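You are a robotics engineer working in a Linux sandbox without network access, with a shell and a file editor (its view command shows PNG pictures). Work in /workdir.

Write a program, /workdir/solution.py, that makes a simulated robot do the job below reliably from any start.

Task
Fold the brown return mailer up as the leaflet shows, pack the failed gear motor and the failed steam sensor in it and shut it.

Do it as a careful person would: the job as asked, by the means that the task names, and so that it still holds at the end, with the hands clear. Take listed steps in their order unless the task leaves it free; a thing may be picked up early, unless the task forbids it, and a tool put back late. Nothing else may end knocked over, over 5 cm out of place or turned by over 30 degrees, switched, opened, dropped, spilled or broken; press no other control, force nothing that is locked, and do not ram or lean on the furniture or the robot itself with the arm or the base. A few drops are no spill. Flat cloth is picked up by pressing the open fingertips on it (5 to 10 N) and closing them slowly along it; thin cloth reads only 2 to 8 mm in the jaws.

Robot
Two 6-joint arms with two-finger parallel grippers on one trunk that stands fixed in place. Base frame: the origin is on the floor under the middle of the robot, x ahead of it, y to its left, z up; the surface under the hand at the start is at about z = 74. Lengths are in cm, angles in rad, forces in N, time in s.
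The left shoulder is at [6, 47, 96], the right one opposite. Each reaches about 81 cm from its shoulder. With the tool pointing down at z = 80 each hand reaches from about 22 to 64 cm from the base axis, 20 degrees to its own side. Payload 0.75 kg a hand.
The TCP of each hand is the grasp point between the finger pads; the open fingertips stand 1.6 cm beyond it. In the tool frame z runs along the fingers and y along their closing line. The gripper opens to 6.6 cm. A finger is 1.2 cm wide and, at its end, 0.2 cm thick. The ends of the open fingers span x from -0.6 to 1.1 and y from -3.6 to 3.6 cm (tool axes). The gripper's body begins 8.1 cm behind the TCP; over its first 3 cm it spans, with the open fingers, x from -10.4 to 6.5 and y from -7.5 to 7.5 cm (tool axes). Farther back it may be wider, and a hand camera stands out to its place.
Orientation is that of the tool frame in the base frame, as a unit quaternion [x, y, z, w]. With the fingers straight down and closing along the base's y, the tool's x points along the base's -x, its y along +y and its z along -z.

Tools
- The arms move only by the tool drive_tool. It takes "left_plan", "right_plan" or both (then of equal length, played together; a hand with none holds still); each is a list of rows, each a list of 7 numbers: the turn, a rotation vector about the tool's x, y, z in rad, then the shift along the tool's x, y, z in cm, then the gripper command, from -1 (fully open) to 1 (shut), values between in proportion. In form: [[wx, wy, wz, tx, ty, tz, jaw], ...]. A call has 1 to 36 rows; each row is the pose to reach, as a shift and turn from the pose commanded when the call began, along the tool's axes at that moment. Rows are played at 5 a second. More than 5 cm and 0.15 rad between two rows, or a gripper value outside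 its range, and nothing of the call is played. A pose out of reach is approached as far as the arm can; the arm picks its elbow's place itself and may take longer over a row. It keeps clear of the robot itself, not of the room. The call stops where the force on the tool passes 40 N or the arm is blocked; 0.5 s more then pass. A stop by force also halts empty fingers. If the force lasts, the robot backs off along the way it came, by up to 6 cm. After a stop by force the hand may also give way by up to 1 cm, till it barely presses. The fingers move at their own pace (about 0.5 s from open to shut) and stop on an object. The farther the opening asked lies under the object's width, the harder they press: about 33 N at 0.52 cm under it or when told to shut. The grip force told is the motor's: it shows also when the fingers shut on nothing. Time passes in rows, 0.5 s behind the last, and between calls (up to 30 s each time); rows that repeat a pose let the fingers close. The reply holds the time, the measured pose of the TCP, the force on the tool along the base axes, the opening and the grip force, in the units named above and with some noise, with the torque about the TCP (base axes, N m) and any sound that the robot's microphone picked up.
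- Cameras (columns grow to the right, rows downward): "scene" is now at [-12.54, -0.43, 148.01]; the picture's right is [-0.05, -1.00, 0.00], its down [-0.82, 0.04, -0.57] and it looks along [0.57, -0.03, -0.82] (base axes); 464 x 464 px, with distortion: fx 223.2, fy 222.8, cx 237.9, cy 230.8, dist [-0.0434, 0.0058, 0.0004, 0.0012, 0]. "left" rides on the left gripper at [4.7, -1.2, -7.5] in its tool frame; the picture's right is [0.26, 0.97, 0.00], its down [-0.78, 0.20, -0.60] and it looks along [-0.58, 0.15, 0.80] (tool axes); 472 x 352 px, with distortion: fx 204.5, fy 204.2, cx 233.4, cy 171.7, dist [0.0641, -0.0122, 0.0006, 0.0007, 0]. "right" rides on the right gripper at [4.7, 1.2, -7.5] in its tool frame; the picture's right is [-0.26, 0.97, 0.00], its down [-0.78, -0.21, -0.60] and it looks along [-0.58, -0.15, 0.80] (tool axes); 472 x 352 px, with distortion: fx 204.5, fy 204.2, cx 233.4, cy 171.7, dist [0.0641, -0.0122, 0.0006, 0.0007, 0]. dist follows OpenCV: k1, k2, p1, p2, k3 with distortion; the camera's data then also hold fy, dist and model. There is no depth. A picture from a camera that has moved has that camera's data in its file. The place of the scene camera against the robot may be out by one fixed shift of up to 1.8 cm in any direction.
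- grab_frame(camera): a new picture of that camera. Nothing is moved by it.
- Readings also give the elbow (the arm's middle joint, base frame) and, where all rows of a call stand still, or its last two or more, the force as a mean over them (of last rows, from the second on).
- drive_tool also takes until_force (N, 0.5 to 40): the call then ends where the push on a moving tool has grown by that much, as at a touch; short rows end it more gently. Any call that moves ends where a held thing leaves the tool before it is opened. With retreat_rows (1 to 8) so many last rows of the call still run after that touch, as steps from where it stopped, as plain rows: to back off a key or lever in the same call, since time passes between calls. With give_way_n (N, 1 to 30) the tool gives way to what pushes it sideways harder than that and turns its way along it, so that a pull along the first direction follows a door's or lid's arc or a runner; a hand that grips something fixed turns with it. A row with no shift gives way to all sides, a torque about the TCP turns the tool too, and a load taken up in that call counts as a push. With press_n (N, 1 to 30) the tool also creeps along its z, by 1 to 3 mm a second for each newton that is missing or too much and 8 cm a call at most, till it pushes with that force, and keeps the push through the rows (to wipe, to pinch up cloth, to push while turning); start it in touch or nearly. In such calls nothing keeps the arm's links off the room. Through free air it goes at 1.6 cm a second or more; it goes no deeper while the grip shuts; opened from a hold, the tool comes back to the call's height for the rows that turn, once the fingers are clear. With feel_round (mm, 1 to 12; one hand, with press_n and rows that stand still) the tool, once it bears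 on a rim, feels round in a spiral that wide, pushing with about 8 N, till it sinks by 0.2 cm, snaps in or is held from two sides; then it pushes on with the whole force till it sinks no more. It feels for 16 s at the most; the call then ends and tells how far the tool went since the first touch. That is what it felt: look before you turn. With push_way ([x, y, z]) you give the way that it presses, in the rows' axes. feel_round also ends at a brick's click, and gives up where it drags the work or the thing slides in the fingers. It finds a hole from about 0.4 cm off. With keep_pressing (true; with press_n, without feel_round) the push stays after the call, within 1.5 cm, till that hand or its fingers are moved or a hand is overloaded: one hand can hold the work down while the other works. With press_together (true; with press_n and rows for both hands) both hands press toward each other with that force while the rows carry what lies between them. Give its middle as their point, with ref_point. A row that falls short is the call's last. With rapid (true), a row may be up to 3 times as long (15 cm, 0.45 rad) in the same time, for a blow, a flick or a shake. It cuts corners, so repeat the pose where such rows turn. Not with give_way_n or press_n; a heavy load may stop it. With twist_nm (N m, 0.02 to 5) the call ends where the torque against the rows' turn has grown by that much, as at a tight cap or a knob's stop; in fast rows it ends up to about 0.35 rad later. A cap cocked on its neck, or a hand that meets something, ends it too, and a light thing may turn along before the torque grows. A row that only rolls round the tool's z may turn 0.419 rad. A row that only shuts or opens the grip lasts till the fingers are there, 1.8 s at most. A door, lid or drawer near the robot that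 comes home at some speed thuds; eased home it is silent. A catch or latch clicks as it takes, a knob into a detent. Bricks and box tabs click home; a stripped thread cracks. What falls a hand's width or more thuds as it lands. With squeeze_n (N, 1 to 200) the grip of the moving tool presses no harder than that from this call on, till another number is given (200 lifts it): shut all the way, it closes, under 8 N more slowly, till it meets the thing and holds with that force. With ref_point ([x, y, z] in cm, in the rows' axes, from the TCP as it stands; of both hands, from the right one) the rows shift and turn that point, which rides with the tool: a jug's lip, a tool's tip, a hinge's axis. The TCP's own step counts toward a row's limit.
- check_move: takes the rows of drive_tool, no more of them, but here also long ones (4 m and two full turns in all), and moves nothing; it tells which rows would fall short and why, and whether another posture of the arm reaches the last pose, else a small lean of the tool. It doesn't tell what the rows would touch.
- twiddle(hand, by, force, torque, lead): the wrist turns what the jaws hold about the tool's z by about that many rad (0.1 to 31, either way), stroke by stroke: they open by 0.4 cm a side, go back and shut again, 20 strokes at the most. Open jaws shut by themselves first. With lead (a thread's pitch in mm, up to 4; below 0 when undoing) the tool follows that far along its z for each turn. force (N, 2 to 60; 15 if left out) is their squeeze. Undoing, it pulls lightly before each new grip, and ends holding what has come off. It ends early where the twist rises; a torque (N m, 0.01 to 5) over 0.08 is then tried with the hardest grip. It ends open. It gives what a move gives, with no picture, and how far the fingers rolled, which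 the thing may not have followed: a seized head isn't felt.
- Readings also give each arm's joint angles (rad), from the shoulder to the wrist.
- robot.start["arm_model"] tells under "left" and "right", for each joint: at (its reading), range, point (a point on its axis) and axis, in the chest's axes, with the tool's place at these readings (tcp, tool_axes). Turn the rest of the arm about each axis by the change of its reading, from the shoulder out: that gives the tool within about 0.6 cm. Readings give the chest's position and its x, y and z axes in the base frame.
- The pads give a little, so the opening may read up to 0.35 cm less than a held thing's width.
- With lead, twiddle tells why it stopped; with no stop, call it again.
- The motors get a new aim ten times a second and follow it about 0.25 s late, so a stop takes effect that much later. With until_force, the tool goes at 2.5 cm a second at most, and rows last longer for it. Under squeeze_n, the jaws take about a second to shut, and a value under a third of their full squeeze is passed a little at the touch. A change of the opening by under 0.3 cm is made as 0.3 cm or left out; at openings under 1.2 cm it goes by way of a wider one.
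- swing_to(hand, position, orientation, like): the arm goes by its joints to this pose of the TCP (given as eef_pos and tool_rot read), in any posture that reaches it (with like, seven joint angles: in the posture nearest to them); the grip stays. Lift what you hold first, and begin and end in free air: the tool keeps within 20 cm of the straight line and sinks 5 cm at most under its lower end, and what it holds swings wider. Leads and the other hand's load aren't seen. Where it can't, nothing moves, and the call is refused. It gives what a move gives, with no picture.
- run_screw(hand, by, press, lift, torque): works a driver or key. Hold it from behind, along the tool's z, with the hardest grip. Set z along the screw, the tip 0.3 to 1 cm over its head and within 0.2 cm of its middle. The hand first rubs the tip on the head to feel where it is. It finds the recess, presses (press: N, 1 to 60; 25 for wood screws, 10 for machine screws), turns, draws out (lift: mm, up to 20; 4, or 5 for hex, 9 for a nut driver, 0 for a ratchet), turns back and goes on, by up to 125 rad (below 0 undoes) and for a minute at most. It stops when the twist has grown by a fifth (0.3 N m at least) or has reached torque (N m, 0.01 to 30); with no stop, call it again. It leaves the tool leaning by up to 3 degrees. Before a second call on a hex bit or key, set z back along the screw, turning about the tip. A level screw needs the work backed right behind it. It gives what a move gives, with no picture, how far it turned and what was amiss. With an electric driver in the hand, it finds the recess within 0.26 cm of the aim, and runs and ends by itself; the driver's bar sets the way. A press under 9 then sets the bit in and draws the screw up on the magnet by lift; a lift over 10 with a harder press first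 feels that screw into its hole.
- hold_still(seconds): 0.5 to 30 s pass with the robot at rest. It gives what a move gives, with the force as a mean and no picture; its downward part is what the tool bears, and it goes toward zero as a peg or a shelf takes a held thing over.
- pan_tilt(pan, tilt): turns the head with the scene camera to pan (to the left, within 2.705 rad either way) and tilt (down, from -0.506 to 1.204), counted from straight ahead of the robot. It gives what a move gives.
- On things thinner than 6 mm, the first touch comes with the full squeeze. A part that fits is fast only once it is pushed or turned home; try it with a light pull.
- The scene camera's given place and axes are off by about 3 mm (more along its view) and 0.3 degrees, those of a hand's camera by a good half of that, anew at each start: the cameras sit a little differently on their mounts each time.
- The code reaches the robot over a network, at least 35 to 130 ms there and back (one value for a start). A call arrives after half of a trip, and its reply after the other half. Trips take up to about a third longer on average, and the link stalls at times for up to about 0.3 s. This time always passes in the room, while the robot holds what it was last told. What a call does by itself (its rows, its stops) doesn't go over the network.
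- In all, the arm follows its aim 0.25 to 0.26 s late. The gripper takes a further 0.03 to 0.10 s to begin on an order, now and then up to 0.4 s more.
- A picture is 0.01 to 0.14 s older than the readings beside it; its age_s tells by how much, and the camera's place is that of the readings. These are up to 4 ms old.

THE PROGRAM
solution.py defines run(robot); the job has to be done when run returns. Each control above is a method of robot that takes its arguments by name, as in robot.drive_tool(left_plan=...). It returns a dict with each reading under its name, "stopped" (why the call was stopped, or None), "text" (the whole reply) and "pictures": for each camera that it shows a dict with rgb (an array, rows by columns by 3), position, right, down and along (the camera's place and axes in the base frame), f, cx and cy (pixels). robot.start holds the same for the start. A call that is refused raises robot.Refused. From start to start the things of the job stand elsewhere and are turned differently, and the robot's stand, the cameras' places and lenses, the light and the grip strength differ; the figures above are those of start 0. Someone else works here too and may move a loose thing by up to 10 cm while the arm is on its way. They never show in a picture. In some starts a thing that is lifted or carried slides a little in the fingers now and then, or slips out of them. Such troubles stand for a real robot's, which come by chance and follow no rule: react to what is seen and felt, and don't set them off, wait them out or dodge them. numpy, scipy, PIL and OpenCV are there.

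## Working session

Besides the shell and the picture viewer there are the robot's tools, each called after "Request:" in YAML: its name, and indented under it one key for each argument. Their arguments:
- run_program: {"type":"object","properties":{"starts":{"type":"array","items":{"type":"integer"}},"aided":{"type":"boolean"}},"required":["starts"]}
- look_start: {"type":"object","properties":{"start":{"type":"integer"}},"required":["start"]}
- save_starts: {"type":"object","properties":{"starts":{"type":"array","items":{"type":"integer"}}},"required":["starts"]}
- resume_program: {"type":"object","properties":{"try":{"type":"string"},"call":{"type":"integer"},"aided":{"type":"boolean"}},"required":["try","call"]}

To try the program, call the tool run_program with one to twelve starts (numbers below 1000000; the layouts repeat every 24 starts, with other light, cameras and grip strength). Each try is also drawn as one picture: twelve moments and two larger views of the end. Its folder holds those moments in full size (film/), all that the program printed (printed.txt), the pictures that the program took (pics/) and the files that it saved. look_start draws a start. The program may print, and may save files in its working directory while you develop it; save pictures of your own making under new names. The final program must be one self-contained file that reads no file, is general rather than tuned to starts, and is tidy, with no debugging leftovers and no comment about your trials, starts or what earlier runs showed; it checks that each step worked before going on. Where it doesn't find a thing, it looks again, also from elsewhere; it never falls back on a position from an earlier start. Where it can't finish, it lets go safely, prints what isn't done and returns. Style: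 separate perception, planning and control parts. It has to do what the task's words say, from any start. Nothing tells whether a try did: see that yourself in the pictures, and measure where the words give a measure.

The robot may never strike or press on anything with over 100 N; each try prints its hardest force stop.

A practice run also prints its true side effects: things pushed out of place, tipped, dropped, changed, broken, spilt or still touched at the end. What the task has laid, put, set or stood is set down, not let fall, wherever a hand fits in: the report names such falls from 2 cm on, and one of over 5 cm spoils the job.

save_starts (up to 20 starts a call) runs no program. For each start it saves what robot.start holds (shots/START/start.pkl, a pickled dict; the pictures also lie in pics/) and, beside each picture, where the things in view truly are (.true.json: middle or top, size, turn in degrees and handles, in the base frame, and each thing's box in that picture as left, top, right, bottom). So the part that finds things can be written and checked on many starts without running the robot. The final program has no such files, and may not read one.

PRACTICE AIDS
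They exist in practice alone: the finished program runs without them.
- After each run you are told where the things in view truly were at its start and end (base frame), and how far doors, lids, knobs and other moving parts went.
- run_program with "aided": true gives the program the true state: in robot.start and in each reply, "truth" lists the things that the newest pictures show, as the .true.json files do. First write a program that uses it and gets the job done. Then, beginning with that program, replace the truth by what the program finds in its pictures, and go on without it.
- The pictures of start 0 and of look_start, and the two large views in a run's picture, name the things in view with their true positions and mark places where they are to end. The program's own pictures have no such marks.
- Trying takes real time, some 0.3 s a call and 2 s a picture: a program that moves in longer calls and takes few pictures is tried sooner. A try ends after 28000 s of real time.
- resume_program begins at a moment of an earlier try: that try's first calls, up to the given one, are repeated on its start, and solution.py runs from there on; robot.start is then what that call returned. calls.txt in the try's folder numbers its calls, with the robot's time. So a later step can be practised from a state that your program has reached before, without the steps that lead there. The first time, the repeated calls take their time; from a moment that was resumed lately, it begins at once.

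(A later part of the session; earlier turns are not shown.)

```bash
cd /workdir; cat src/a_base.py src/b_model.py
```

```text
"""Folds the return mailer up, packs the failed gear motor and steam sensor in it, and shuts it.

The parts of this file: geometry, models of the mailer and the robot, perception, planning, control, and the job.
Lengths are in cm and forces in N; angles are in degrees unless they are joint angles or rotation vectors.
"""
from dataclasses import dataclass, field, replace
from functools import partial

import cv2
import numpy as np
from scipy.spatial.transform import Rotation

LEFT, RIGHT = "left", "right"
SIDE = {LEFT: -1, RIGHT: 1}
OTHER = {LEFT: RIGHT, RIGHT: LEFT}
FULL_OPENING = 6.6
TIP_AHEAD = 1.6
TABLE = 74.0
UP = np.array([0.0, 0.0, 1.0])
DOWN = -UP


class Trouble(Exception):
    """An attempt at a step has failed."""


def require(condition, trouble):
    if not condition:
        raise Trouble(trouble)


# ---------------------------------------------------------------------------------------------------------------------
# Geometry
# ---------------------------------------------------------------------------------------------------------------------

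def vec(*values):
    return np.array(values, float)


def unit(v):
    return np.asarray(v, float) / np.linalg.norm(v, axis=-1, keepdims=True)


def sind(degrees):
    return np.sin(np.radians(degrees))


def cosd(degrees):
    return np.cos(np.radians(degrees))


def wrapped(degrees, period=360):
    return (degrees + period / 2) % period - period / 2


def cross_matrix(v):
    return np.array([[0, -v[2], v[1]], [v[2], 0, -v[0]], [-v[1], v[0], 0]])


def from_rotvec(v):
    angle = np.linalg.norm(v)
    if angle < 1e-12:
        return np.eye(3)
    k = cross_matrix(v / angle)
    return np.eye(3) + np.sin(angle) * k + (1 - np.cos(angle)) * k @ k


def rotvec(matrix):
    return Rotation.from_matrix(matrix).as_rotvec()


def turn(axis, degrees):
    return from_rotvec(unit(axis) * np.radians(degrees))


def corners(*spans):
    return np.array([(x, y, z) for x in spans[0] for y in spans[1] for z in spans[2]], float)


@dataclass
class Goal:
    """A pose of the TCP in the base frame, the opening of the jaws, and the force that the tool exerts there."""
    p: np.ndarray
    R: np.ndarray
    opening: float
    force: np.ndarray = field(default_factory=lambda: np.zeros(3))

    def shifted(self, by):
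        return replace(self, p=self.p + by)

    def backed(self, by):
        return self.shifted(-by * self.R[:, 2])

    def opened(self, opening):
        return replace(self, opening=opening)

    def pushing(self, force):
        return replace(self, force=force)

    @property
    def tip(self):
        return self.p + TIP_AHEAD * self.R[:, 2]


def between(a, b, share):
    return Goal(a.p + (b.p - a.p) * share, a.R @ from_rotvec(rotvec(a.R.T @ b.R) * share),
                a.opening + (b.opening - a.opening) * share, a.force + (b.force - a.force) * share)
from a_base import *  #dev


# ---------------------------------------------------------------------------------------------------------------------
# Models. The mailer's frame has its origin under the middle of the floor panel, X to the right and Y towards the lid.
# ---------------------------------------------------------------------------------------------------------------------

CARD = 0.3
MID = CARD / 2


def both_sides(half):
    return [(-x, y) for x, y in half[::-1]] + half


def build_panels():
    """Each panel of the flat blank: its parent, a point on its crease, the crease's direction, its outline."""
    panels = {
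        "floor": (None, None, None, both_sides([(8.33, -4.9), (8.33, 4.9)])),
        "front": ("floor", (0, -4.9), (-1, 0), both_sides([(8, -4.9), (8, -10.7)])),
        "back": ("floor", (0, 4.9), (1, 0), both_sides([(8, 4.9), (8, 10.68)])),
        "lid": ("back", (0, 10.68), (1, 0), both_sides([(7.2, 10.68), (7.2, 20.18)])),
        "flap": ("lid", (0, 20.18), (1, 0), both_sides([(6.7, 20.18), (6.65, 23.4), (6.2, 24.5), (5, 25.3)])),
    }
    ear = [(8, 5.4), (12.4, 5.4), (12.4, 8.9), (10, 10.3), (8, 10.5)]
    wing = [(7.2, 11), (8.3, 11.25), (9.2, 11.75), (10.1, 12.5), (11.1, 13.65), (12, 15), (12, 17.8), (7.2, 19.5)]
    for hand, side in SIDE.items():
        for name, parent, outline in [
                ("front ear", "front", [(x, -y) for x, y in ear]),
                ("back ear", "back", ear),
                ("wing", "lid", wing),
                ("outer", "floor", [(8.33, -5), (14.14, -5), (14.14, 5), (8.33, 5)]),
                ("top", hand + " outer", [(14.14, -4.65), (14.81, -4.65), (14.81, 4.65), (14.14, 4.65)]),
                ("inner", hand + " top", [(14.81, -4.6), (20.35, -4.35), (20.35, 4.35), (14.81, 4.6)])]:
            outline = [(side * x, y) for x, y in outline]
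            panels[f"{hand} {name}"] = (parent, (outline[0][0], 0), (0, -side), outline)
    return panels


PANELS = build_panels()
CREASES = list(PANELS)[1:]


@dataclass
class Mailer:
    """The pose of the floor panel, and how far each crease is folded."""
    origin: np.ndarray
    axes: np.ndarray
    angles: dict = field(default_factory=lambda: dict.fromkeys(CREASES, 0.0))

    @property
    def heading(self):
        """By how much the lid's direction is turned to the left from straight ahead."""
        return wrapped(np.degrees(np.arctan2(self.axes[1, 0], self.axes[0, 0])) + 90)

    def placed(self, x, y, heading):
        return replace(self, origin=vec(x, y, TABLE), axes=turn(UP, heading - 90))

    def moved(self, shift, degrees=0.0):
        return replace(self, origin=self.origin + shift, axes=turn(UP, degrees) @ self.axes)

    def levelled(self):
        return self.placed(*self.origin[:2], self.heading)

    def folded(self, changes):
        return replace(self, angles={**self.angles, **changes})

    def frames(self):
        """The motion (turn, shift) that takes each panel from the flat blank to its place in the base frame."""
        frames = {"floor": (self.axes, self.origin)}
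        for name in CREASES:
            parent, point, direction, _ = PANELS[name]
            R0, t0 = frames[parent]
            R = R0 @ from_rotvec(vec(*direction, 0) * np.radians(self.angles[name]))
            frames[name] = (R, t0 + (R0 - R) @ vec(*point, MID))
        return frames


@dataclass(frozen=True)
class Part:
    """A thing to pack, and the X of its place in the box."""
    name: str
    length: float
    width: float
    height: float
    blue: bool
    place: float

    @property
    def oblong(self):
        return self.length > self.width


PARTS = [Part("gear motor", 4.9, 4.9, 1.9, False, -2.0), Part("steam sensor", 5.4, 2.8, 1.8, True, 3.1)]

FINGER = np.vstack([corners((-0.6, 1.1), (0, 0.25), [1.6]), corners((-2.7, 3.2), (0, 2.8), (-4.7, -7.5))])
HAND_BODY = [corners((-2.3, 2.5), (-7.7, 7.7), (-10.2, -7.5)), corners((4, 6.5), (-2, 2), (-9.3, -7)),
             corners((-10.8, 2), (-2.2, 2.2), (-14, -9.8)), corners((-2.8, 2.8), (-2.8, 2.8), (-23, -10))]


def finger_hulls(pose):
    return [pose.p + ((FINGER + (0, pose.opening / 2, 0)) * (1, side, 1)) @ pose.R.T for side in (-1, 1)]


def body_hulls(pose):
    return [pose.p + block @ pose.R.T for block in HAND_BODY]


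class Kinematics:
    """The six moving joints of one arm."""
    JOINTS = [0, 1, 3, 4, 5, 6]

    def __init__(self, model, chest):
        self.home = np.array(model["at"])[self.JOINTS]
        self.range = np.array(model["range"])[self.JOINTS]
        self.points = np.array(model["point"])[self.JOINTS] + chest
        self.axes = np.array([unit(model["axis"][j]) for j in self.JOINTS])
        self.tcp = np.array(model["tcp"]) + chest
        self.tool = Rotation.from_matrix(np.array(model["tool_axes"]).T).as_matrix()

    def joints(self, q):
        """A point on each joint's axis, the axes, and the pose of the TCP."""
        R, t, points, axes = np.eye(3), np.zeros(3), [], []
        for point, axis, angle in zip(self.points, self.axes, q - self.home):
            points.append(R @ point + t)
            axes.append(R @ axis)
            R = R @ from_rotvec(axis * angle)
            t = points[-1] - R @ point
        return np.array(points), np.array(axes), R @ self.tcp + t, R @ self.tool

    def chain(self, q):
        """The pose of the TCP and its Jacobian."""
        points, axes, p, R = self.joints(q)
        return p, R, np.vstack([np.cross(axes, p - points).T, axes.T])

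    def link_hulls(self, q):
        points, block = self.joints(q)[0], corners(*[(-4, 4)] * 3)
        return [np.vstack([points[a] + block, points[b] + block]) for a, b in ((1, 2), (2, 3), (3, 4))]

    def solve(self, p, R, q):
        """Joint angles near q for a pose, and by how much they miss it."""
        weight = vec(1, 1, 1, 20, 20, 20)
        for _ in range(60):
            p0, R0, J = self.chain(q)
            miss = weight * np.r_[p - p0, rotvec(R @ R0.T)]
            if np.linalg.norm(miss) < 0.01:
                break
            J = weight[:, None] * J
            step = np.linalg.solve(J.T @ J + 0.5 * np.eye(6), J.T @ miss)
            q = np.clip(q + step * min(1, 0.3 / np.abs(step).max()), *self.range.T)
        return q, np.linalg.norm(miss)

    def posture(self, goal, flipped):
        """Joint angles for a pose, with the elbow up and the wrist bent the usual way or flipped."""
        heading = np.arctan2(*(goal.p - self.points[0])[1::-1]) * self.axes[0, 2]
        for twist in (0, -1.5, 1.5):
            for roll in (0, -2, 2):
                q, miss = self.solve(goal.p, goal.R, vec(heading, 0.5, 1.5, twist, -1 if flipped else 1, roll))
                if miss < 0.1 and (q[4] < 0) == flipped:
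                    return q
        raise Trouble(f"no posture of the arm reaches {goal.p.round(1)}")

    def displacement(self, q, change):
        """The rigid motion (turn, shift) of the tool when the joints change."""
        (p0, R0), (p1, R1) = self.joints(q)[2:], self.joints(q + change)[2:]
        D = R1 @ R0.T
        return D, p1 - D @ p0
```

```bash
cd /workdir; cat src/c_see.py
```

```text
from b_model import *  #dev


# ---------------------------------------------------------------------------------------------------------------------
# Perception
# ---------------------------------------------------------------------------------------------------------------------

GAMMA = 1.6
CARD_WARMTH = 0.365
CAMERA_ERRORS = {
    "scene": vec(1, 1, 1, 0.005, 0.005, 0.005),
    LEFT: vec(*[0.03] * 6, *[0.15] * 3, *[0.003] * 3),
    RIGHT: vec(*[0.03] * 6, *[0.15] * 3, *[0.003] * 3),
}


class Outline:
    """Points round every panel of the flat blank, with the edge's direction and the creases that carry each point."""

    def __init__(self):
        points, tangents, self.slices = [], [], {}
        for name, panel in PANELS.items():
            first, outline = len(points), np.c_[panel[3], np.zeros(len(panel[3]))]
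            for a, b in zip(outline, np.roll(outline, -1, axis=0)):
                count = int(np.linalg.norm(b - a) / 0.5) + 1
                points += list(np.linspace(a, b, count, endpoint=False))
                tangents += [unit(b - a) * (k > 0) for k in range(count)]
            self.slices[name] = slice(first, len(points))
        self.points, self.tangents = np.array(points), np.array(tangents)
        x, y = self.points[:, 0], self.points[:, 1]
        notch, tabs = (abs(x) < 1.3) & (y < -10.5), (abs(x) > 20) & (abs(y) < 1.2)
        self.straight = self.tangents.any(axis=1) & ~notch & ~tabs
        self.carried = np.zeros((len(points), len(CREASES)), bool)
        for name, part in self.slices.items():
            while name != "floor":
                self.carried[part, CREASES.index(name)] = True
                name = PANELS[name][0]

    def place(self, frames):
        """The points on the card's two faces, and the tangents, in the base frame."""
        faces, tangents = np.zeros((2, *self.points.shape)), np.zeros_like(self.points)
        for name, part in self.slices.items():
            R, t = frames[name]
            faces[0, part] = self.points[part] @ R.T + t
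            faces[1, part] = faces[0, part] + CARD * R[:, 2]
            tangents[part] = self.tangents[part] @ R.T
        return faces, tangents


OUTLINE = Outline()


def sample(image, pixels):
    """Values of an image at a 2-D array of pixel positions; 0 outside the image."""
    return cv2.remap(image, pixels.astype(np.float32), None, cv2.INTER_LINEAR)


def colour_cast(warmth):
    """The warmth of the grey table: the value for which most pixels show either the table or the card."""
    counts = np.convolve(np.histogram(warmth, 72, (-0.08, -0.08 + 2 * CARD_WARMTH))[0], np.ones(5), "same")
    return np.float32(-0.08 + (np.argmax(counts[:36] + counts[36:]) + 0.5) * CARD_WARMTH / 36)


class View:
    """A picture with the true pose of its camera, and which pixels show card, the background or the robot."""

    def __init__(self, camera, picture, arms, errors):
        self.camera = camera
        self.focal, self.centre = vec(picture["f"], picture["fy"]), vec(picture["cx"], picture["cy"])
        self.distortion = vec(*picture["dist"])
        self.given = (vec(*picture["position"]), np.column_stack([picture[k] for k in ("right", "down", "along")]))
        self.carrier = (arms[camera].kin, arms[camera].q) if camera in arms else None
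        self.place(errors[camera])

        self.shape, hulls = picture["rgb"].shape[:2], []
        for name, arm in arms.items():
            pose = arm.pose().opened(arm.width)
            hulls += finger_hulls(pose) + ([] if name == camera else body_hulls(pose) + arm.kin.link_hulls(arm.q))
        margin = np.ones((5, 5) if camera == "scene" else (11, 11))
        self.clear = 1 - cv2.dilate(self.fill([self.project(hull) for hull in hulls]), margin)

        rgb = cv2.GaussianBlur((np.float32(picture["rgb"]) + 2) ** GAMMA, (0, 0), 0.7)
        yellow, blue = rgb[..., :2].mean(axis=2), rgb[..., 2]
        self.light, warmth = yellow ** (1 / GAMMA), np.log(yellow / blue) / GAMMA
        cast = colour_cast(warmth[(self.clear > 0) & (self.light > 35)])
        self.warmth, self.brown = warmth - cast, yellow - np.exp(cast * GAMMA) * blue
        self.card = self.clear * np.clip((self.warmth - CARD_WARMTH / 2) / 0.08, -1, 1)

    def place(self, error, wobble=np.zeros(6)):
        """Sets the pose from the camera's fixed errors and this picture's own; notes how it depends on the first."""
        position, axes = self.given
        R, self.by_error = np.eye(3), np.eye(6)
        if self.carrier:
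            kin, q = self.carrier
            D, t = kin.displacement(q, error[:6])
            position, axes = D @ position + t, D @ axes
            p, R, J = kin.chain(q + error[:6])
            J[:3] -= cross_matrix(position - p) @ J[3:]
            self.by_error = np.hstack([J, np.kron(np.eye(2), R)])
        self.position = position + R @ error[-6:-3] + wobble[:3]
        self.axes = from_rotvec(R @ error[-3:] + wobble[3:]) @ axes

    def project(self, points):
        """Pixel positions; points behind the camera land far outside the picture."""
        local = (points - self.position) @ self.axes
        flat = local[..., :2] / np.maximum(local[..., 2:], 0.3)
        k1, k2, p1, p2, _ = self.distortion
        x, y = np.moveaxis(np.clip(flat, -1.5, 1.5), -1, 0)
        r = np.minimum(x * x + y * y, 2.5)
        skew = np.stack([2 * p1 * x * y + p2 * (r + 2 * x * x), p1 * (r + 2 * y * y) + 2 * p2 * x * y], axis=-1)
        return self.centre + self.focal * (flat * (1 + k1 * r + k2 * r * r)[..., None] + skew)

    def on_plane(self, pixels, height):
        """The points at this height that the pixels show."""
        matrix = np.array([[self.focal[0], 0, self.centre[0]], [0, self.focal[1], self.centre[1]], [0, 0, 1]])
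        flat = cv2.undistortPoints(np.float64(pixels).reshape(-1, 1, 2), matrix, self.distortion).reshape(-1, 2)
        rays = np.c_[flat, np.ones(len(flat))] @ self.axes.T
        return self.position + rays * (height - self.position[2]) / rays[:, 2:]

    def fill(self, groups, zoom=1):
        """A mask of the convex hulls of groups of pixel positions."""
        mask = np.zeros(np.multiply(self.shape, zoom), np.uint8)
        for pixels in groups:
            fixed = np.round(np.clip(pixels.reshape(-1, 2), -9000, 9000) * zoom * 16).astype(np.int32)
            cv2.fillConvexPoly(mask, cv2.convexHull(fixed), 1, shift=4)
        return mask.astype(np.float32)

    def silhouette(self, faces, zoom=1):
        pixels = self.project(faces)
        return self.fill([pixels[:, part] for part in OUTLINE.slices.values()], zoom)

    def rim(self, faces, tangents):
        """The outline points that lie in plain sight on the silhouette: their indices, places, pixels and normals."""
        pixels = self.project(faces)
        along = self.project(faces[0] + 0.05 * tangents) - pixels[0]
        normals = unit(along[:, ::-1] * (1, -1) + 1e-9)
        for part in OUTLINE.slices.values():
            outward = pixels[0, part] - pixels[0, part].mean(axis=0)
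            normals[part] *= np.sign((normals[part] * outward).sum(axis=1, keepdims=True))
        outer = ((pixels * normals).sum(axis=2).argmax(axis=0), np.arange(len(normals)))
        points, pixels = faces[outer], pixels[outer]
        probes = pixels[:, None] + normals[:, None] * vec(-2, 1.2, 2.2, 3.2)[:, None]
        covered = sample(self.silhouette(faces, zoom=2), 2 * probes) > 0.5
        good = OUTLINE.straight & covered[:, 0] & ~covered[:, 1:].any(axis=1)
        good &= (sample(self.clear, probes) > 0.99).all(axis=1) & ((points - self.position) @ self.axes[:, 2] > 4)
        good &= np.linalg.norm(along, axis=1) > 0.02
        return np.flatnonzero(good), points[good], pixels[good], normals[good]

    def edge_offsets(self, pixels, normals, radius):
        """How far out along each normal the card ends, and whether such an end was found."""
        steps = np.arange(-radius - 3, radius + 3.01, 0.5)
        probes = pixels[:, None] + normals[:, None] * steps[:, None]
        sums = np.cumsum(sample(self.card, probes), axis=1)
        contrast = (sums[:, 5:-7] - sums[:, :-12] - sums[:, 11:-1] + sums[:, 6:-6]) / 5
        best = (contrast - 0.5 * abs(steps[6:-6]) / radius).argmax(axis=1)
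        rows, window = np.arange(len(best))[:, None], best[:, None] + 6 + np.arange(-4, 5)
        brown = sample(self.brown, probes)
        drop = np.maximum(brown[rows, window - 1] - brown[rows, window + 1], 1e-3) ** 3
        return (drop * steps[window]).sum(axis=1) / drop.sum(axis=1), contrast[rows[:, 0], best] > 1.2

    def sensitivity(self, points, normals):
        """Pixels along each normal for each cm that the point moves along the base axes."""
        local = (points - self.position) @ self.axes
        across = normals * self.focal / local[:, 2:]
        return np.c_[across, -(across * local[:, :2]).sum(axis=1) / local[:, 2]] @ self.axes.T


def doubt(shift=1.0, heading=5.0, lift=0.03, tilt=0.2, creases=None):
    """Standard deviations for a fit: the floor's shift and turn, then the creases' angles."""
    angles = {**dict.fromkeys(CREASES, 1.0), **(creases or {})}
    return np.r_[shift, shift, lift, np.radians([tilt, tilt, heading, *angles.values()])]


FLAT = doubt(10, 20, 0.01, 0.01, dict.fromkeys(CREASES, 0.01))


def adjusted(mailer, change):
    angles = {name: mailer.angles[name] + np.degrees(by) for name, by in zip(CREASES, change[6:])}
    return Mailer(mailer.origin + change[:3], from_rotvec(change[3:6]) @ mailer.axes, angles)


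def fit(views, expected, spread, errors, reaches=(1.5, 1.0, 0.7, 0.5, 0.4), calibrate=False):
    """Fits the mailer's silhouette to the views, searching so many cm round it in turn; to calibrate, the errors too.

    Returns the mailer, the share of the silhouette that agrees with the pictures, and the standard deviations left.
    """
    blocks = {"mailer": spread}
    for view in views:
        blocks[view] = np.repeat((0.03, 0.0003) if view.camera == "scene" else (0.08, 0.003), 3)
    if calibrate:
        blocks.update(CAMERA_ERRORS)
    ends = np.cumsum([len(block) for block in blocks.values()])
    slots = {key: slice(end - len(block), end) for (key, block), end in zip(blocks.items(), ends)}
    stiffness, x = np.concatenate(list(blocks.values())) ** -2.0, np.zeros(ends[-1])

    for reach in reaches:
        mailer = adjusted(expected, x[slots["mailer"]])
        frames = mailer.frames()
        faces, tangents = OUTLINE.place(frames)
        hinges = np.array([frames[name][0] @ vec(*PANELS[name][2], 0) for name in CREASES])
        pivots = np.array([frames[name][0] @ vec(*PANELS[name][1], MID) + frames[name][1] for name in CREASES])
        rows, misses, noises, count = [np.zeros((0, len(x)))], [[]], [[]], 1
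        for view in views:
            view.place(x[slots[view.camera]] if calibrate else errors[view.camera], x[slots[view]])
            index, points, pixels, normals = view.rim(faces, tangents)
            if not len(index):
                continue
            g = view.sensitivity(points, normals)
            scale = np.linalg.norm(g, axis=1)
            offsets, found = view.edge_offsets(pixels, normals, int(np.clip(reach * np.median(scale), 2, 40)))
            row = np.zeros((len(index), len(x)))
            by_crease = np.cross(points, g) @ hinges.T - g @ np.cross(hinges, pivots).T
            row[:, slots["mailer"]] = np.c_[g, np.cross(points - mailer.origin, g), by_crease * OUTLINE.carried[index]]
            row[:, slots[view]] = -np.c_[g, np.cross(points - view.position, g)]
            if calibrate:
                row[:, slots[view.camera]] = row[:, slots[view]] @ view.by_error
            rows.append((row / scale[:, None])[found])
            misses.append((offsets / scale)[found])
            noises.append(np.hypot(0.25 / scale, 0.06)[found])
            count += len(index)
        J, miss, noise = np.vstack(rows), np.concatenate(misses), np.concatenate(noises)
        step = np.zeros(len(x))
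        for width in vec(1, 0.7, 0.5, 0.4) * reach:
            weight = 0.2 / noise ** 2 / (1 + ((miss - J @ step) / np.hypot(width, noise)) ** 2) ** 2
            information = J.T @ (J * weight[:, None]) + np.diag(stiffness)
            step = np.linalg.solve(information, J.T @ (weight * miss) - stiffness * x)
        x += step

    if calibrate:
        errors.update({camera: x[slots[camera]] for camera in CAMERA_ERRORS})
    agreement = np.count_nonzero(abs(miss - J @ step) < 3 * noise) / count
    left = np.sqrt(np.diag(np.linalg.inv(information)))[slots["mailer"]]
    return adjusted(expected, x[slots["mailer"]]), agreement, left


def search_place(view, mailer, reach, turns):
    """The place on the table, up to so many cm and these turns away, where the mailer best covers the card seen."""
    def best_shift(guess, radius):
        mask = view.silhouette(OUTLINE.place(guess.frames())[0])
        template = 2 * mask - cv2.dilate(mask, np.ones((7, 7)))
        x, y, w, h = cv2.boundingRect(np.uint8(template != 0))
        if min(w, h) < 10:
            return -1, guess
        area = np.pad(view.card, radius)[y:y + h + 2 * radius, x:x + w + 2 * radius]
        scores = cv2.matchTemplate(area, template[y:y + h, x:x + w], cv2.TM_CCORR) / abs(template).sum()
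        _, score, _, at = cv2.minMaxLoc(scores)
        origin = view.on_plane(view.project(guess.origin) + at - radius, guess.origin[2])[0]
        return score, replace(guess, origin=origin)

    radius = int(reach * view.focal[0] / np.linalg.norm(mailer.origin - view.position))
    rough = [best_shift(mailer.moved(0, by), radius)[1] for by in turns]
    return max((best_shift(guess, 6) for guess in rough), key=lambda found: found[0])[1]


def search_angles(views, mailer, options):
    """Of several sets of crease angles, the one with which the mailer best covers the card seen."""
    def cover(guess):
        faces = OUTLINE.place(guess.frames())[0]
        return sum((view.silhouette(faces) * view.card).sum() * ((view.position - guess.origin) ** 2).sum()
                   for view in views)

    return max((mailer.folded(angles) for angles in options), key=cover)


def find_part(view, part, near, reach):
    """The middle of a part that lies within reach of a point, and the heading of its length; None if it is not seen."""
    cell = 0.25 if view.camera == "scene" else 0.1
    steps = np.arange(-reach - 6, reach + 6, cell)
    grid = np.stack(np.meshgrid(near[0] + steps, near[1] + steps, [TABLE + part.height / 2], indexing="ij"), axis=-1)
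    grid = grid[:, :, 0]
    clear, light, warmth = (sample(image, view.project(grid)) for image in (view.clear, view.light, view.warmth))
    clear = clear > 0.99
    plain = clear & (abs(warmth) < 0.12)
    if np.count_nonzero(plain) < 100:
        return None
    pale = (light > 1.45 * np.percentile(light[plain], 40)) & (warmth < 0.12)
    blue = warmth < -0.3
    disc = cv2.getStructuringElement(cv2.MORPH_ELLIPSE, (int(0.7 / cell) | 1,) * 2)
    mask = cv2.morphologyEx(np.uint8((pale | blue) & clear), cv2.MORPH_CLOSE, disc)
    mask = cv2.morphologyEx(mask, cv2.MORPH_OPEN, disc)
    found = []
    for contour in cv2.findContours(mask, cv2.RETR_EXTERNAL, cv2.CHAIN_APPROX_NONE)[0]:
        blob = cv2.fillConvexPoly(np.zeros_like(mask), cv2.convexHull(contour), 1)
        inside = blob > 0
        points = grid[inside]
        spreads, ways = np.linalg.eigh(np.cov(points[:, :2].T))
        width, length = 3.7 * np.sqrt(spreads)
        middle = points.mean(axis=0)
        distance = np.linalg.norm(middle[:2] - near[:2])
        if (-0.7 < width - part.width < 2.0 and -0.9 < length - part.length < 2.2 and distance < reach
                and (blue[inside].mean() > 0.15) == part.blue and clear[cv2.dilate(blob, np.ones((3, 3))) > 0].all()):
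            found.append((distance, middle, np.degrees(np.arctan2(ways[1, 1], ways[0, 1]))))
    return min(found, key=lambda candidate: candidate[0])[1:] if found else None


def lies_in_box(view, mailer, part):
    """Whether something that is not card covers the part's place on the floor of the box."""
    x, y = np.meshgrid(np.linspace(-0.3, 0.3, 9) * part.width + part.place, np.linspace(-0.3, 0.3, 9) * part.length)
    pixels = view.project(mailer.origin + np.dstack([x, y, np.full_like(x, CARD + part.height)]) @ mailer.axes.T)
    card = sample(view.card, pixels)[sample(view.clear, pixels) > 0.99]
    return len(card) > 10 and np.mean(card < 0) > 0.4


class Eyes:
    """Takes pictures and keeps track of the mailer and the parts."""
    AGREEMENT = 0.6

    def __init__(self, hands):
        self.hands = hands
        self.errors = {camera: np.zeros(len(spread)) for camera, spread in CAMERA_ERRORS.items()}
        self.mailer = Mailer(vec(0, 0, 0), np.eye(3)).placed(42, 0, 0)
        self.usual = dict(self.mailer.angles)
        self.scene = None

    def view(self, camera):
        picture = self.hands.call("grab_frame", camera=camera)["pictures"][camera]
        view = View(camera, picture, self.hands.arms, self.errors)
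        if camera == "scene":
            self.scene = view
        return view

    def expect(self, angles):
        """Notes the angles at which creases are expected from now on."""
        self.usual.update(angles)
        self.mailer = self.mailer.folded(angles)

    def find_blank(self):
        view = self.view("scene")
        guess = search_place(view, self.mailer, 24, range(-180, 180, 6))
        blank, agreement, _ = fit([view], guess, FLAT, dict(self.errors), calibrate=True)
        require(agreement > self.AGREEMENT, "the flat mailer is not to be seen")
        self.mailer = blank.levelled().folded(self.usual)

    def calibrate(self, views):
        """Finds the arms' and cameras' fixed errors from many views of the flat blank."""
        errors = dict(self.errors)
        blank, agreement, _ = fit(views, self.mailer, FLAT, errors, calibrate=True,
                                  reaches=(3, 3, 2.5, 2, 1.5, 1, 0.7, 0.5, 0.4, 0.3))
        require(agreement > self.AGREEMENT, "the views of the flat mailer do not agree")
        self.mailer, self.errors = blank.levelled().folded(self.usual), errors
        for name, arm in self.hands.arms.items():
            arm.offset = errors[name][:6]
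            arm.rebase()

    def sight(self, hand):
        """The mailer as one hand's camera alone sees it: a frame in which that arm's remaining errors cancel."""
        expected = self.mailer.levelled().folded(self.usual)
        seen, agreement, _ = fit([self.view(hand)], expected, doubt(0.7, 3, 0.7, 1, self.crease_doubts()), self.errors)
        require(agreement > 0.5, "the mailer is no longer where it was")
        return seen

    def crease_doubts(self):
        return {name: 2 if angle == 0 else 5 for name, angle in self.usual.items()}

    def look(self, cameras, unknown=(), aloft=False):
        """Measures the mailer. Unknown lists sets of crease angles to try where the usual ones may not hold."""
        views = [self.view(camera) for camera in ("scene", *cameras)]
        creases = {**self.crease_doubts(), **{name: 25 for angles in unknown for name in angles}}
        spread = doubt(3, 10, *((0.8, 4) if aloft else (0.1, 1)), creases)
        base = (self.mailer if aloft else self.mailer.levelled()).folded(self.usual)
        best = (0, None)
        for reach, turns in ((0, ()), (4, range(-12, 13, 4)), (15, range(-48, 49, 4))):
            guess = search_place(views[0], base, reach, turns) if reach else base
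            if unknown:
                guess = fit(views, guess, spread, self.errors, reaches=(1.5, 1.0))[0].folded(self.usual)
                guess = search_angles(views, guess, unknown)
            mailer, agreement, _ = fit(views, guess, spread, self.errors)
            best = max(best, (agreement, mailer), key=lambda found: found[0])
            if agreement > 0.8:
                break
        require(best[0] > self.AGREEMENT, "the mailer does not look as it should")
        self.mailer = best[1]
        return self.mailer
```

```bash
cd /workdir; cat src/d_plan.py src/e_ctl.py
```

```text
from c_see import *  #dev


# ---------------------------------------------------------------------------------------------------------------------
# Planning. Poses are given in the frame of a panel, with X mirrored for the left hand so that it points to that hand.
# ---------------------------------------------------------------------------------------------------------------------

FORE, AFT, INWARD = (0, -1, 0), (0, 1, 0), (-1, 0, 0)


def table_frame(point, heading):
    return Mailer(vec(*point[:2], TABLE), turn(UP, heading - 90))


def attitude(aim, pitch, roll, bank):
    """Tool axes: aim from +X towards +Y, pitch below level, roll about the fingers, bank about the aim."""
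    return turn(UP, aim) @ turn([1, 0, 0], bank) @ turn([0, 1, 0], 90 + pitch) @ turn(UP, roll)


class Stance:
    """Poses of one hand on a panel. Aim 0 points across to the other arm's side, aim 90 towards the lid."""

    def __init__(self, hand, mailer, panel="floor"):
        self.hand = hand
        self.axes, self.origin = mailer.frames()[panel]
        self.mirror = vec(SIDE[hand], 1, 1)

    def way(self, *v):
        return self.axes @ (self.mirror * v)

    def orientation(self, aim, pitch, roll=0, bank=0):
        if self.hand == RIGHT:
            aim, roll, bank = 180 - aim, -roll, -bank
        return self.axes @ attitude(aim, pitch, roll, bank)

    def tip_offset(self, R, opening, finger):
        """From the TCP to the fingertip that lies farthest along `finger` (None: between the tips)."""
        sign = 0 if finger is None else np.sign(R[:, 1] @ self.way(*finger))
        return R @ vec(0, sign * opening / 2, TIP_AHEAD)

    def __call__(self, tip, pose, opening=0.0, finger=None):
        R = self.orientation(*pose)
        return Goal(self.origin + self.way(*tip) - self.tip_offset(R, opening, finger), R, opening)

    def local(self, point):
        return self.mirror * (self.axes.T @ (point - self.origin))

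    def tip(self, arm, finger=None):
        pose = arm.pose()
        return self.local(pose.p + self.tip_offset(pose.R, arm.width, finger))


@dataclass(frozen=True)
class Pinch:
    """A grip on a panel by its faces: the fingertips' place on the flat blank, and the fingers' slope to its X."""
    hand: str
    panel: str
    x: float
    y: float
    slope: float

    def goal(self, mailer, opening=0.0):
        pose = (0, self.slope, 0, -90 * np.sign(self.y))
        return Stance(self.hand, mailer, self.panel)((self.x, self.y, MID), pose, opening)

    def as_taken(self, mailer, arm):
        x, y, _ = Stance(self.hand, mailer, self.panel).tip(arm)
        return replace(self, x=x, y=y)


def front_pinch(hand):
    return Pinch(hand, "front", 2.2, -8.8, 66)


def lid_pinch(hand):
    return Pinch(hand, "lid", 5.6, 11.58, 30)


def first_pinch(hand):
    return Pinch(hand, "front", 2.8, -8.7, 78)


WING_PINCH = Pinch(RIGHT, "right wing", 9.9, 16, 14)
OVERFOLD = 144
EDGE_CLAMP_Y = -4.38
EDGE_CLAMP_OPENING = 5.85  # any narrower, and the inner fingertip could get caught in the crease
ATTEMPTS = 4

# Places (x, y, heading) on the table where the right arm has room for each kind of work.
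FRONT_WALL_PLACE = (34.5, -3, -20)
BACK_WALL_PLACE = (35, 3, 26)
FRONT_EAR_PLACE = (39, 0, 16)
BOX_PLACE = (36, 0, 0)
ASIDE = (43, -39, -55)

# The front corner (x, z) of the robot's base, and the x beyond which other things stand on the table.
BASE_CORNER = vec(17, 83)
BACK_OF_TABLE = 60

SURVEY = [((15, 0, 16), (0, 85, 0)), ((15, 8, 14), (-15, 75, 0)), ((15, -4, 10), (5, 80, 20)),
          ((18, 0, 7), (0, 80, 70)), ((16, 2, 8), (-15, 60, 0)), ((20, 0, 10), (0, 55, -45)),
          ((14, 6, 9), (-25, 35, -30))]


def for_hand(hand, place):
    x, y, heading = place
    return x, y * SIDE[hand], heading * SIDE[hand]


def leeway(kin, goals):
    """How much room an arm has along these poses, of which 1 is ample."""
    try:
        q = kin.posture(goals[0], flipped=False)
    except Trouble:
        return -np.inf
    margins = [1]
    for goal in goals:
        q, miss = kin.solve(goal.p, goal.R, q)
        hull = np.vstack(body_hulls(goal))
        to_limits, wrist_bend = np.degrees(abs(kin.range - q[:, None]).min()), np.degrees(q[4])
        to_base = np.linalg.norm(np.maximum(hull[:, ::2] - BASE_CORNER, 0), axis=1).min()
        to_back = BACK_OF_TABLE - (hull[:, 0] - 0.15 * (hull[:, 2] - TABLE)).max()
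        margins += [to_limits / 18 - miss, wrist_bend / 20, to_base / 3, 0.7 + to_back / 10]
    return min(margins)


def lookout(hand, mailer):
    """Where a free hand waits, clear of the mailer and with its camera on it."""
    return Stance(hand, mailer.levelled())((18, 0, 18), (0, 62), FULL_OPENING)


def nearer_hand(point):
    return LEFT if point[1] > 0 else RIGHT


def in_the_way(point):
    return abs(point[1]) < 36 or point[0] > 49


def is_at(mailer, place, distance, degrees):
    return np.linalg.norm(mailer.origin[:2] - place[:2]) < distance and abs(mailer.heading - place[2]) < degrees


def search_poses(hand):
    """Poses from which a hand's camera sees its side of the table."""
    return [Stance(hand, table_frame((x, -y * SIDE[hand]), 0))((0, 0, 16), (0, 85), FULL_OPENING)
            for x, y in ((44, 42), (54, 40), (35, 42), (44, 54))]


def edge_clamp(stance, x, tilt, z=0.35, opening=FULL_OPENING):
    """One fingertip on the floor panel and the other at the front wall's edge, tilted so that the edge rises."""
    return stance((x, EDGE_CLAMP_Y, z), (0, 88, 0, -tilt), opening, AFT)


def plan_edge_clamp(kins, mailer):
    """The hand and the X at which to lift the front wall's edge."""
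    def room(option):
        hand, x = option
        return leeway(kins[hand], [edge_clamp(Stance(hand, mailer), x, tilt) for tilt in (0, 15, 30)])

    return max([(hand, x) for x in (2.8, -2.8, 5.5, -5.5) for hand in SIDE], key=room)


def scoop(pinch, mailer, y, z):
    """The front finger at a point under the front wall, on its way to a pinch."""
    return Stance(pinch.hand, mailer)((pinch.x, y, z), (0, pinch.slope, 0, 4), FULL_OPENING, FORE)


def thumb(hand, mailer, aim, x=3.0, z=0.3):
    """The shut fingers on the floor panel."""
    return Stance(hand, mailer)((x, 2.4, z), (aim, 55))


def plan_scoop(kins, mailer):
    """The hand that scoops the front wall up, and the aim of the one that holds the floor panel down."""
    def room(option):
        hand, aim = option
        return min(leeway(kins[hand], [scoop(first_pinch(hand), mailer, *tip) for tip in ((-11.2, 0.3), (-9, 4))]),
                   leeway(kins[OTHER[hand]], [thumb(OTHER[hand], mailer, aim, *tip) for tip in ((8, 9), (3, 0.3))]))

    return max([(hand, aim) for aim in (-10, -25, -40) for hand in SIDE], key=room)


def propped(mailer, lift):
    """The mailer with its front crease lifted and the far end of the blank on the table."""
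    level = mailer.levelled()
    tilt, crease = turn(level.axes[:, 0], -np.degrees(lift / 30.2)), level.axes @ vec(0, -4.9, 0)
    return replace(level, origin=level.origin + crease - tilt @ crease + lift * UP, axes=tilt @ level.axes)


def ear_bend(wall):
    """How far the back ear is bent while it leads its wall, so that the hand stays off the table and within reach."""
    return np.interp(wall, (0, 20, 45, 90, 143), (44, 40, 31, 4, -26))


def arc(start, end, step=4.0):
    return np.linspace(start, end, int(abs(end - start) / step) + 2)[1:]


@dataclass(frozen=True)
class Sweep:
    """Folds a side flap over onto its panel: one finger pushes it round, and then the jaws squeeze the two together."""
    panel: str
    crease: float
    y: float
    slope: float
    openings: tuple
    degrees_per_newton: float
    depth: float
    way_out: tuple

    def pushing_pose(self, stance, angle, gap, opening):
        tip = (self.crease + 3 * cosd(angle) + gap * sind(angle), self.y, MID + 3 * sind(angle) - gap * cosd(angle))
        return stance(tip, (0, self.slope, 0, -90 * np.sign(self.y)), opening, UP)

    def approach(self, stance):
        behind = self.pushing_pose(stance, 0, 2.0, self.openings[0])
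        return [behind.shifted(stance.way(5.5, 3.5 * np.sign(self.y), -0.4)), behind]

    def stroke(self, stance):
        return [self.pushing_pose(stance, angle, np.interp(angle, (0, 40), (0.9, 0.25)),
                                  np.interp(angle, (95, 125), self.openings))
                .pushing((0.5 + angle / self.degrees_per_newton) * stance.way(-sind(angle), 0, cosd(angle)))
                for angle in np.linspace(10, 125, 12)]

    def round_both(self, stance, opening):
        tip = (self.crease - self.depth, self.y, MID + opening / 2 - 0.18)
        return stance(tip, (0, self.slope, 0, -90 * np.sign(self.y)), opening)

    def squeeze(self, stance):
        return [self.round_both(stance, 2.2), self.round_both(stance, 1.3), self.round_both(stance, 0.8).opened(0)]

    def leave(self, stance):
        return [self.round_both(stance, opening).shifted(stance.way(out, up * np.sign(self.y), -0.3))
                for opening, out, up in self.way_out]


OVER_THE_EAR = ((2, 0, 0), (4.5, 0, 0), (5.3, 2.5, 3.2), (5.3, 8, 5))
EAR_SWEEPS = {"front": Sweep("front", 8, -8.3, 31, (4.2, 3.3), 50, 2.25, OVER_THE_EAR),
              "back": Sweep("back", 8, 8.3, 31, (4.2, 3.3), 50, 2.25, OVER_THE_EAR)}
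WING_SWEEP = Sweep("lid", 7.2, 16, 14, (6.6, 4.5), 35, 2.7, ((3, 0, 0), (5.5, 1.5, 0), (6, 7, 2)))


def scraper(stance, x, z, pitch=40):
    """The shut fingers at a point of the side wall's cross-section."""
    return stance((x, -1, z), (0, pitch, -90))


def span(stance, upper, lower, bank=0):
    """The two fingertips at two points (X, Z) of the side wall's cross-section."""
    across, middle = vec(*lower) - upper, (vec(*lower) + upper) / 2
    pitch = np.degrees(np.arctan2(across[0], -across[1]))
    return stance((middle[0], -1.1, middle[1]), (0, pitch, -90, bank), np.linalg.norm(across))


def rolling_path(stance):
    """One finger keeps the outer wall upright while the other takes the inner wall over the top and down."""
    return [span(stance, *pose).pushing(stance.way(-2, 0, 0)) for pose in [
        ((6.3, 9), (10.3, 4.3)), ((4.4, 8), (8.5, 3.2)), ((4.1, 6), (8.5, 3.2), 7), ((4.3, 4.2), (8.5, 3), 15),
        ((5, 3.2), (8.5, 3), 19), ((6.2, 3), (8.5, 3), 19), ((6.9, 3), (8.5, 3), 19)]]


@dataclass(frozen=True)
class Grasp:
    """A grip on a part by its width. With a pitch under 90 the hand leans away from the frame's Y."""
    part: Part
    hand: str
    pitch: float

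    def goal(self, frame, z, x=0.0, opening=0.0):
        return Stance(self.hand, frame)((x, 0, z), (90, self.pitch, 180), opening)


def plan_grasp(kins, part, middle, heading, targets, pitches):
    """The grip, the frame in which to take a part that lies so, and the target frame, that leave the most room."""
    def room(option):
        grasp, frame, target = option
        start, end = grasp.goal(frame, 0.5), grasp.goal(target, 2)
        path = [grasp.goal(frame, 15), *[between(start, end, share) for share in np.linspace(0, 1, 7)]]
        return leeway(kins[hand], path) - abs(wrapped(frame.heading - target.heading)) / 1000

    hand = nearer_hand(middle)
    headings = (heading, heading + 180) if part.oblong else vec(0, -30, -55, -80) * SIDE[hand]
    return max([(Grasp(part, hand, pitch), table_frame(middle, heading), target)
                for pitch in pitches for heading in headings for target in targets], key=room)


def places_aside(hand):
    """Two frames for a part that is set down beside the work; it lies the same way in both."""
    *point, heading = for_hand(hand, ASIDE)
    return [table_frame(point, heading), table_frame(point, heading + 180)]


def flap_point(hand, mailer, lid, flap, along, gap):
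    """A point so far along the tuck flap and off its outer face, in the floor's frame."""
    R, t = mailer.folded({"lid": lid, "flap": flap}).frames()["flap"]
    return Stance(hand, mailer).local(R @ vec(0, 20.18 + along, MID - gap) + t)


def flap_push(hand, mailer, angle, gap):
    """The front finger behind the tuck flap, which stands at this angle; the lid gives a little on the way."""
    lid, along = np.interp(angle, (0, 15, 70, 110), (0, 6, 6, 2)), np.interp(angle, (50, 120), (3.9, 3.2))
    tip = flap_point(hand, mailer, lid, angle, along, gap)
    return Stance(hand, mailer)(tip, (0, 60, 0, -4), np.interp(angle, (90, 120), (6.6, 4.4)), FORE)


def straddle(hand, mailer, lid, flap):
    """One fingertip on the tuck flap and the other on the back of the lid."""
    bank = min(32, lid - (180 - flap) / 2 + 12)
    stance, front = Stance(hand, mailer), flap_point(hand, mailer, lid, flap, 3.2, 0.15)
    R, t = mailer.folded({"lid": lid}).frames()["lid"]
    normal, across = stance.axes.T @ R[:, 2], vec(0, cosd(bank), sind(bank))
    opening = (stance.local(t) - front) @ normal / (across @ normal)
    return stance(front + across * opening / 2, (0, np.interp(lid, (5, 45), (60, 74)), 0, bank), opening)
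from d_plan import *  #dev


# ---------------------------------------------------------------------------------------------------------------------
# Control
# ---------------------------------------------------------------------------------------------------------------------

class Stopped(Trouble):
    """The robot has cut a move short."""


class Arm:
    """One arm: its readings, its calibration, and what it was last told."""
    FRICTION_LAG = vec(1.5, 11, 7.5, 2, 4, 1) * 1e-3
    STIFFNESS = vec(60, 240, 210, 30, 100, 15) * 100
    NEWTONS_PER_CM = 12

    def __init__(self, name, start):
        self.name = name
        self.kin = Kinematics(start["arm_model"][name], np.round(start["chest position"], 1))
        self.offset = np.zeros(6)
        self.read(start)
        self.opening = self.width
        self.relax()

    def read(self, reply):
        self.q = np.array(reply[self.name + "_joint angles"])[Kinematics.JOINTS]
        self.read_p = np.array(reply[self.name + "_eef_pos"])
        self.read_R = Rotation.from_quat(reply[self.name + "_tool_rot"]).as_matrix()
        self.width = reply[self.name + "_gripper_width"]

    def pose(self):
        """Where the tool truly is."""
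        D, t = self.kin.displacement(self.q, self.offset)
        return Goal(D @ self.read_p + t, D @ self.read_R, self.opening)

    def rebase(self):
        """Takes the present pose as the goal; the force that the tool exerts stays."""
        self.goal, self.goal_q = self.pose().pushing(self.goal.force), self.q + self.offset
        D, t = self.kin.displacement(self.q, self.lead())
        self.command = Goal(D @ self.read_p + t, D @ self.read_R, self.opening)

    def relax(self):
        """Notes that the robot has made the present pose the commanded one."""
        self.goal, self.lag = self.pose(), np.zeros(6)
        self.rebase()

    def lead(self):
        """By how much the joints' aim has to lie beyond their goal, against friction and for the goal's force."""
        return self.lag + self.kin.chain(self.goal_q)[2][:3].T @ self.goal.force / self.STIFFNESS

    def command_for(self, goal):
        """The pose to command so that the tool truly comes to rest at the goal."""
        q, miss = self.kin.solve(goal.p, goal.R, self.goal_q)
        require(miss < 0.5, f"the {self.name} hand cannot reach {goal.p.round(1)}")
        self.lag = np.clip(self.lag + 3 * (q - self.goal_q), -self.FRICTION_LAG, self.FRICTION_LAG)
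        self.goal, self.goal_q = goal, q
        D, t = self.kin.displacement(q, self.lead() - self.offset)
        return Goal(D @ goal.p + t, D @ goal.R, goal.opening)


def as_row(start, pose):
    jaws = np.clip(1 - 2 * pose.opening / FULL_OPENING, -1, 1)
    return [float(value) for value in (*rotvec(start.R.T @ pose.R), *start.R.T @ (pose.p - start.p), jaws)]


def as_lists(paths):
    return {name: [path] if isinstance(path, Goal) else list(path) for name, path in paths.items()}


def subdivided(starts, paths, length, angle):
    """Paths that are played together, with poses put in so that no step exceeds so many cm or rad."""
    fine = {name: [starts[name]] for name in paths}
    for i in range(max(map(len, paths.values()))):
        legs = {name: (fine[name][-1], path[min(i, len(path) - 1)]) for name, path in paths.items()}
        count = int(max(max(np.linalg.norm(b.p - a.p) / length, np.linalg.norm(rotvec(a.R.T @ b.R)) / angle,
                            np.linalg.norm(b.force - a.force) / 8) for a, b in legs.values())) + 1
        for name, (a, b) in legs.items():
            fine[name] += [between(a, b, k / count) for k in range(1, count + 1)]
    return {name: path[1:] for name, path in fine.items()}


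class Hands:
    """Moves the two tools through true poses."""

    def __init__(self, robot):
        self.robot = robot
        self.arms = {name: Arm(name, robot.start) for name in SIDE}
        self.clicks = 0

    def __getitem__(self, name):
        return self.arms[name]

    def call(self, tool, **arguments):
        try:
            reply = getattr(self.robot, tool)(**arguments)
        except self.robot.Refused as refusal:
            for arm in self.arms.values():
                arm.rebase()
            raise Trouble(f"the robot refused {tool}: {refusal}") from refusal
        self.clicks += "click" in reply["text"]
        for arm in self.arms.values():
            if arm.name + "_eef_pos" in reply:
                arm.read(reply)
            if reply.get("stopped") or any(key.startswith(arm.name + " hand out of reach") for key in reply):
                arm.relax()
        if reply.get("stopped"):
            raise Stopped(reply["stopped"])
        return reply

    def move(self, paths, step=3.0, **options):
        """Plays goals, one or a list for each hand, in rows of at most so many cm."""
        arms = {name: self[name] for name in paths}
        goals = subdivided({name: arm.goal for name, arm in arms.items()}, as_lists(paths), step, 0.11)
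        try:
            commands = {name: list(map(arm.command_for, goals[name])) for name, arm in arms.items()}
        except Trouble:
            for arm in arms.values():
                arm.rebase()
            raise
        rows = subdivided({name: arm.command for name, arm in arms.items()}, commands, 4.9, 0.147)
        for first in range(0, max(map(len, rows.values())), 36):
            plans = {}
            for name, arm in arms.items():
                part = rows[name][first:first + 36]
                plans[name + "_plan"] = [as_row(arm.command, pose) for pose in part]
                arm.command, arm.opening = part[-1], part[-1].opening
            self.call("drive_tool", **plans, **options)

    def reach(self, paths, step=3.0, within=0.15, corrections=1):
        """Like move, but corrects until the tools are measured to be at the last goals."""
        paths = as_lists(paths)
        for _ in range(1 + corrections):
            for name in paths:
                self[name].rebase()
            self.move(paths, step)
            paths = {name: path[-1:] for name, path in paths.items() if self.miss(name, path[-1]) > within}
            if not paths:
                break

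    def descend(self, name, goal, heights):
        """Comes down to a goal by way of these heights above it, and corrects at each without turning back."""
        for height in (*heights, 0):
            self.reach({name: goal.shifted(height * UP)}, corrections=0)

    def miss(self, name, goal):
        pose = self[name].pose()
        return max(np.linalg.norm(pose.p - goal.p), 4 * np.linalg.norm(rotvec(pose.R.T @ goal.R)))

    def press(self, name, way, newtons, rows=8, shift=(0, 0, 0), path=None, **options):
        """Pushes along a direction with a force, and meanwhile shifts or moves as a path does from its start."""
        arm = self[name]
        here, q = arm.pose(), arm.q
        path = path or [here.shifted(np.asarray(shift) * k / rows) for k in range(rows + 1)]
        plan = [as_row(here, Goal(here.p + goal.p - path[0].p, goal.R @ path[0].R.T @ here.R, goal.opening))
                for goal in path[1:]]
        arm.opening = path[-1].opening
        self.call("drive_tool", **{name + "_plan": plan}, push_way=list(map(float, here.R.T @ unit(way))),
                  press_n=newtons, **options)
        arm.lag = np.clip(arm.lag + 3 * (arm.q - q), -arm.FRICTION_LAG, arm.FRICTION_LAG)
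        arm.rebase()
        if options.get("keep_pressing"):
            arm.command = arm.command.shifted(unit(way) * newtons / arm.NEWTONS_PER_CM)

    def swing(self, name, goal, flipped=False):
        """Goes to a pose by the joints, with the wrist bent the usual way or flipped."""
        arm = self[name]
        q = arm.kin.posture(goal, flipped)
        D, t = arm.kin.displacement(q, -arm.offset)
        self.call("swing_to", hand=name, position=list(map(float, D @ goal.p + t)),
                  orientation=list(map(float, Rotation.from_matrix(D @ goal.R).as_quat())),
                  like=list(map(float, np.insert(q - arm.offset, 2, 0))))
        arm.relax()

    def wait(self, seconds):
        self.call("hold_still", seconds=seconds)
```

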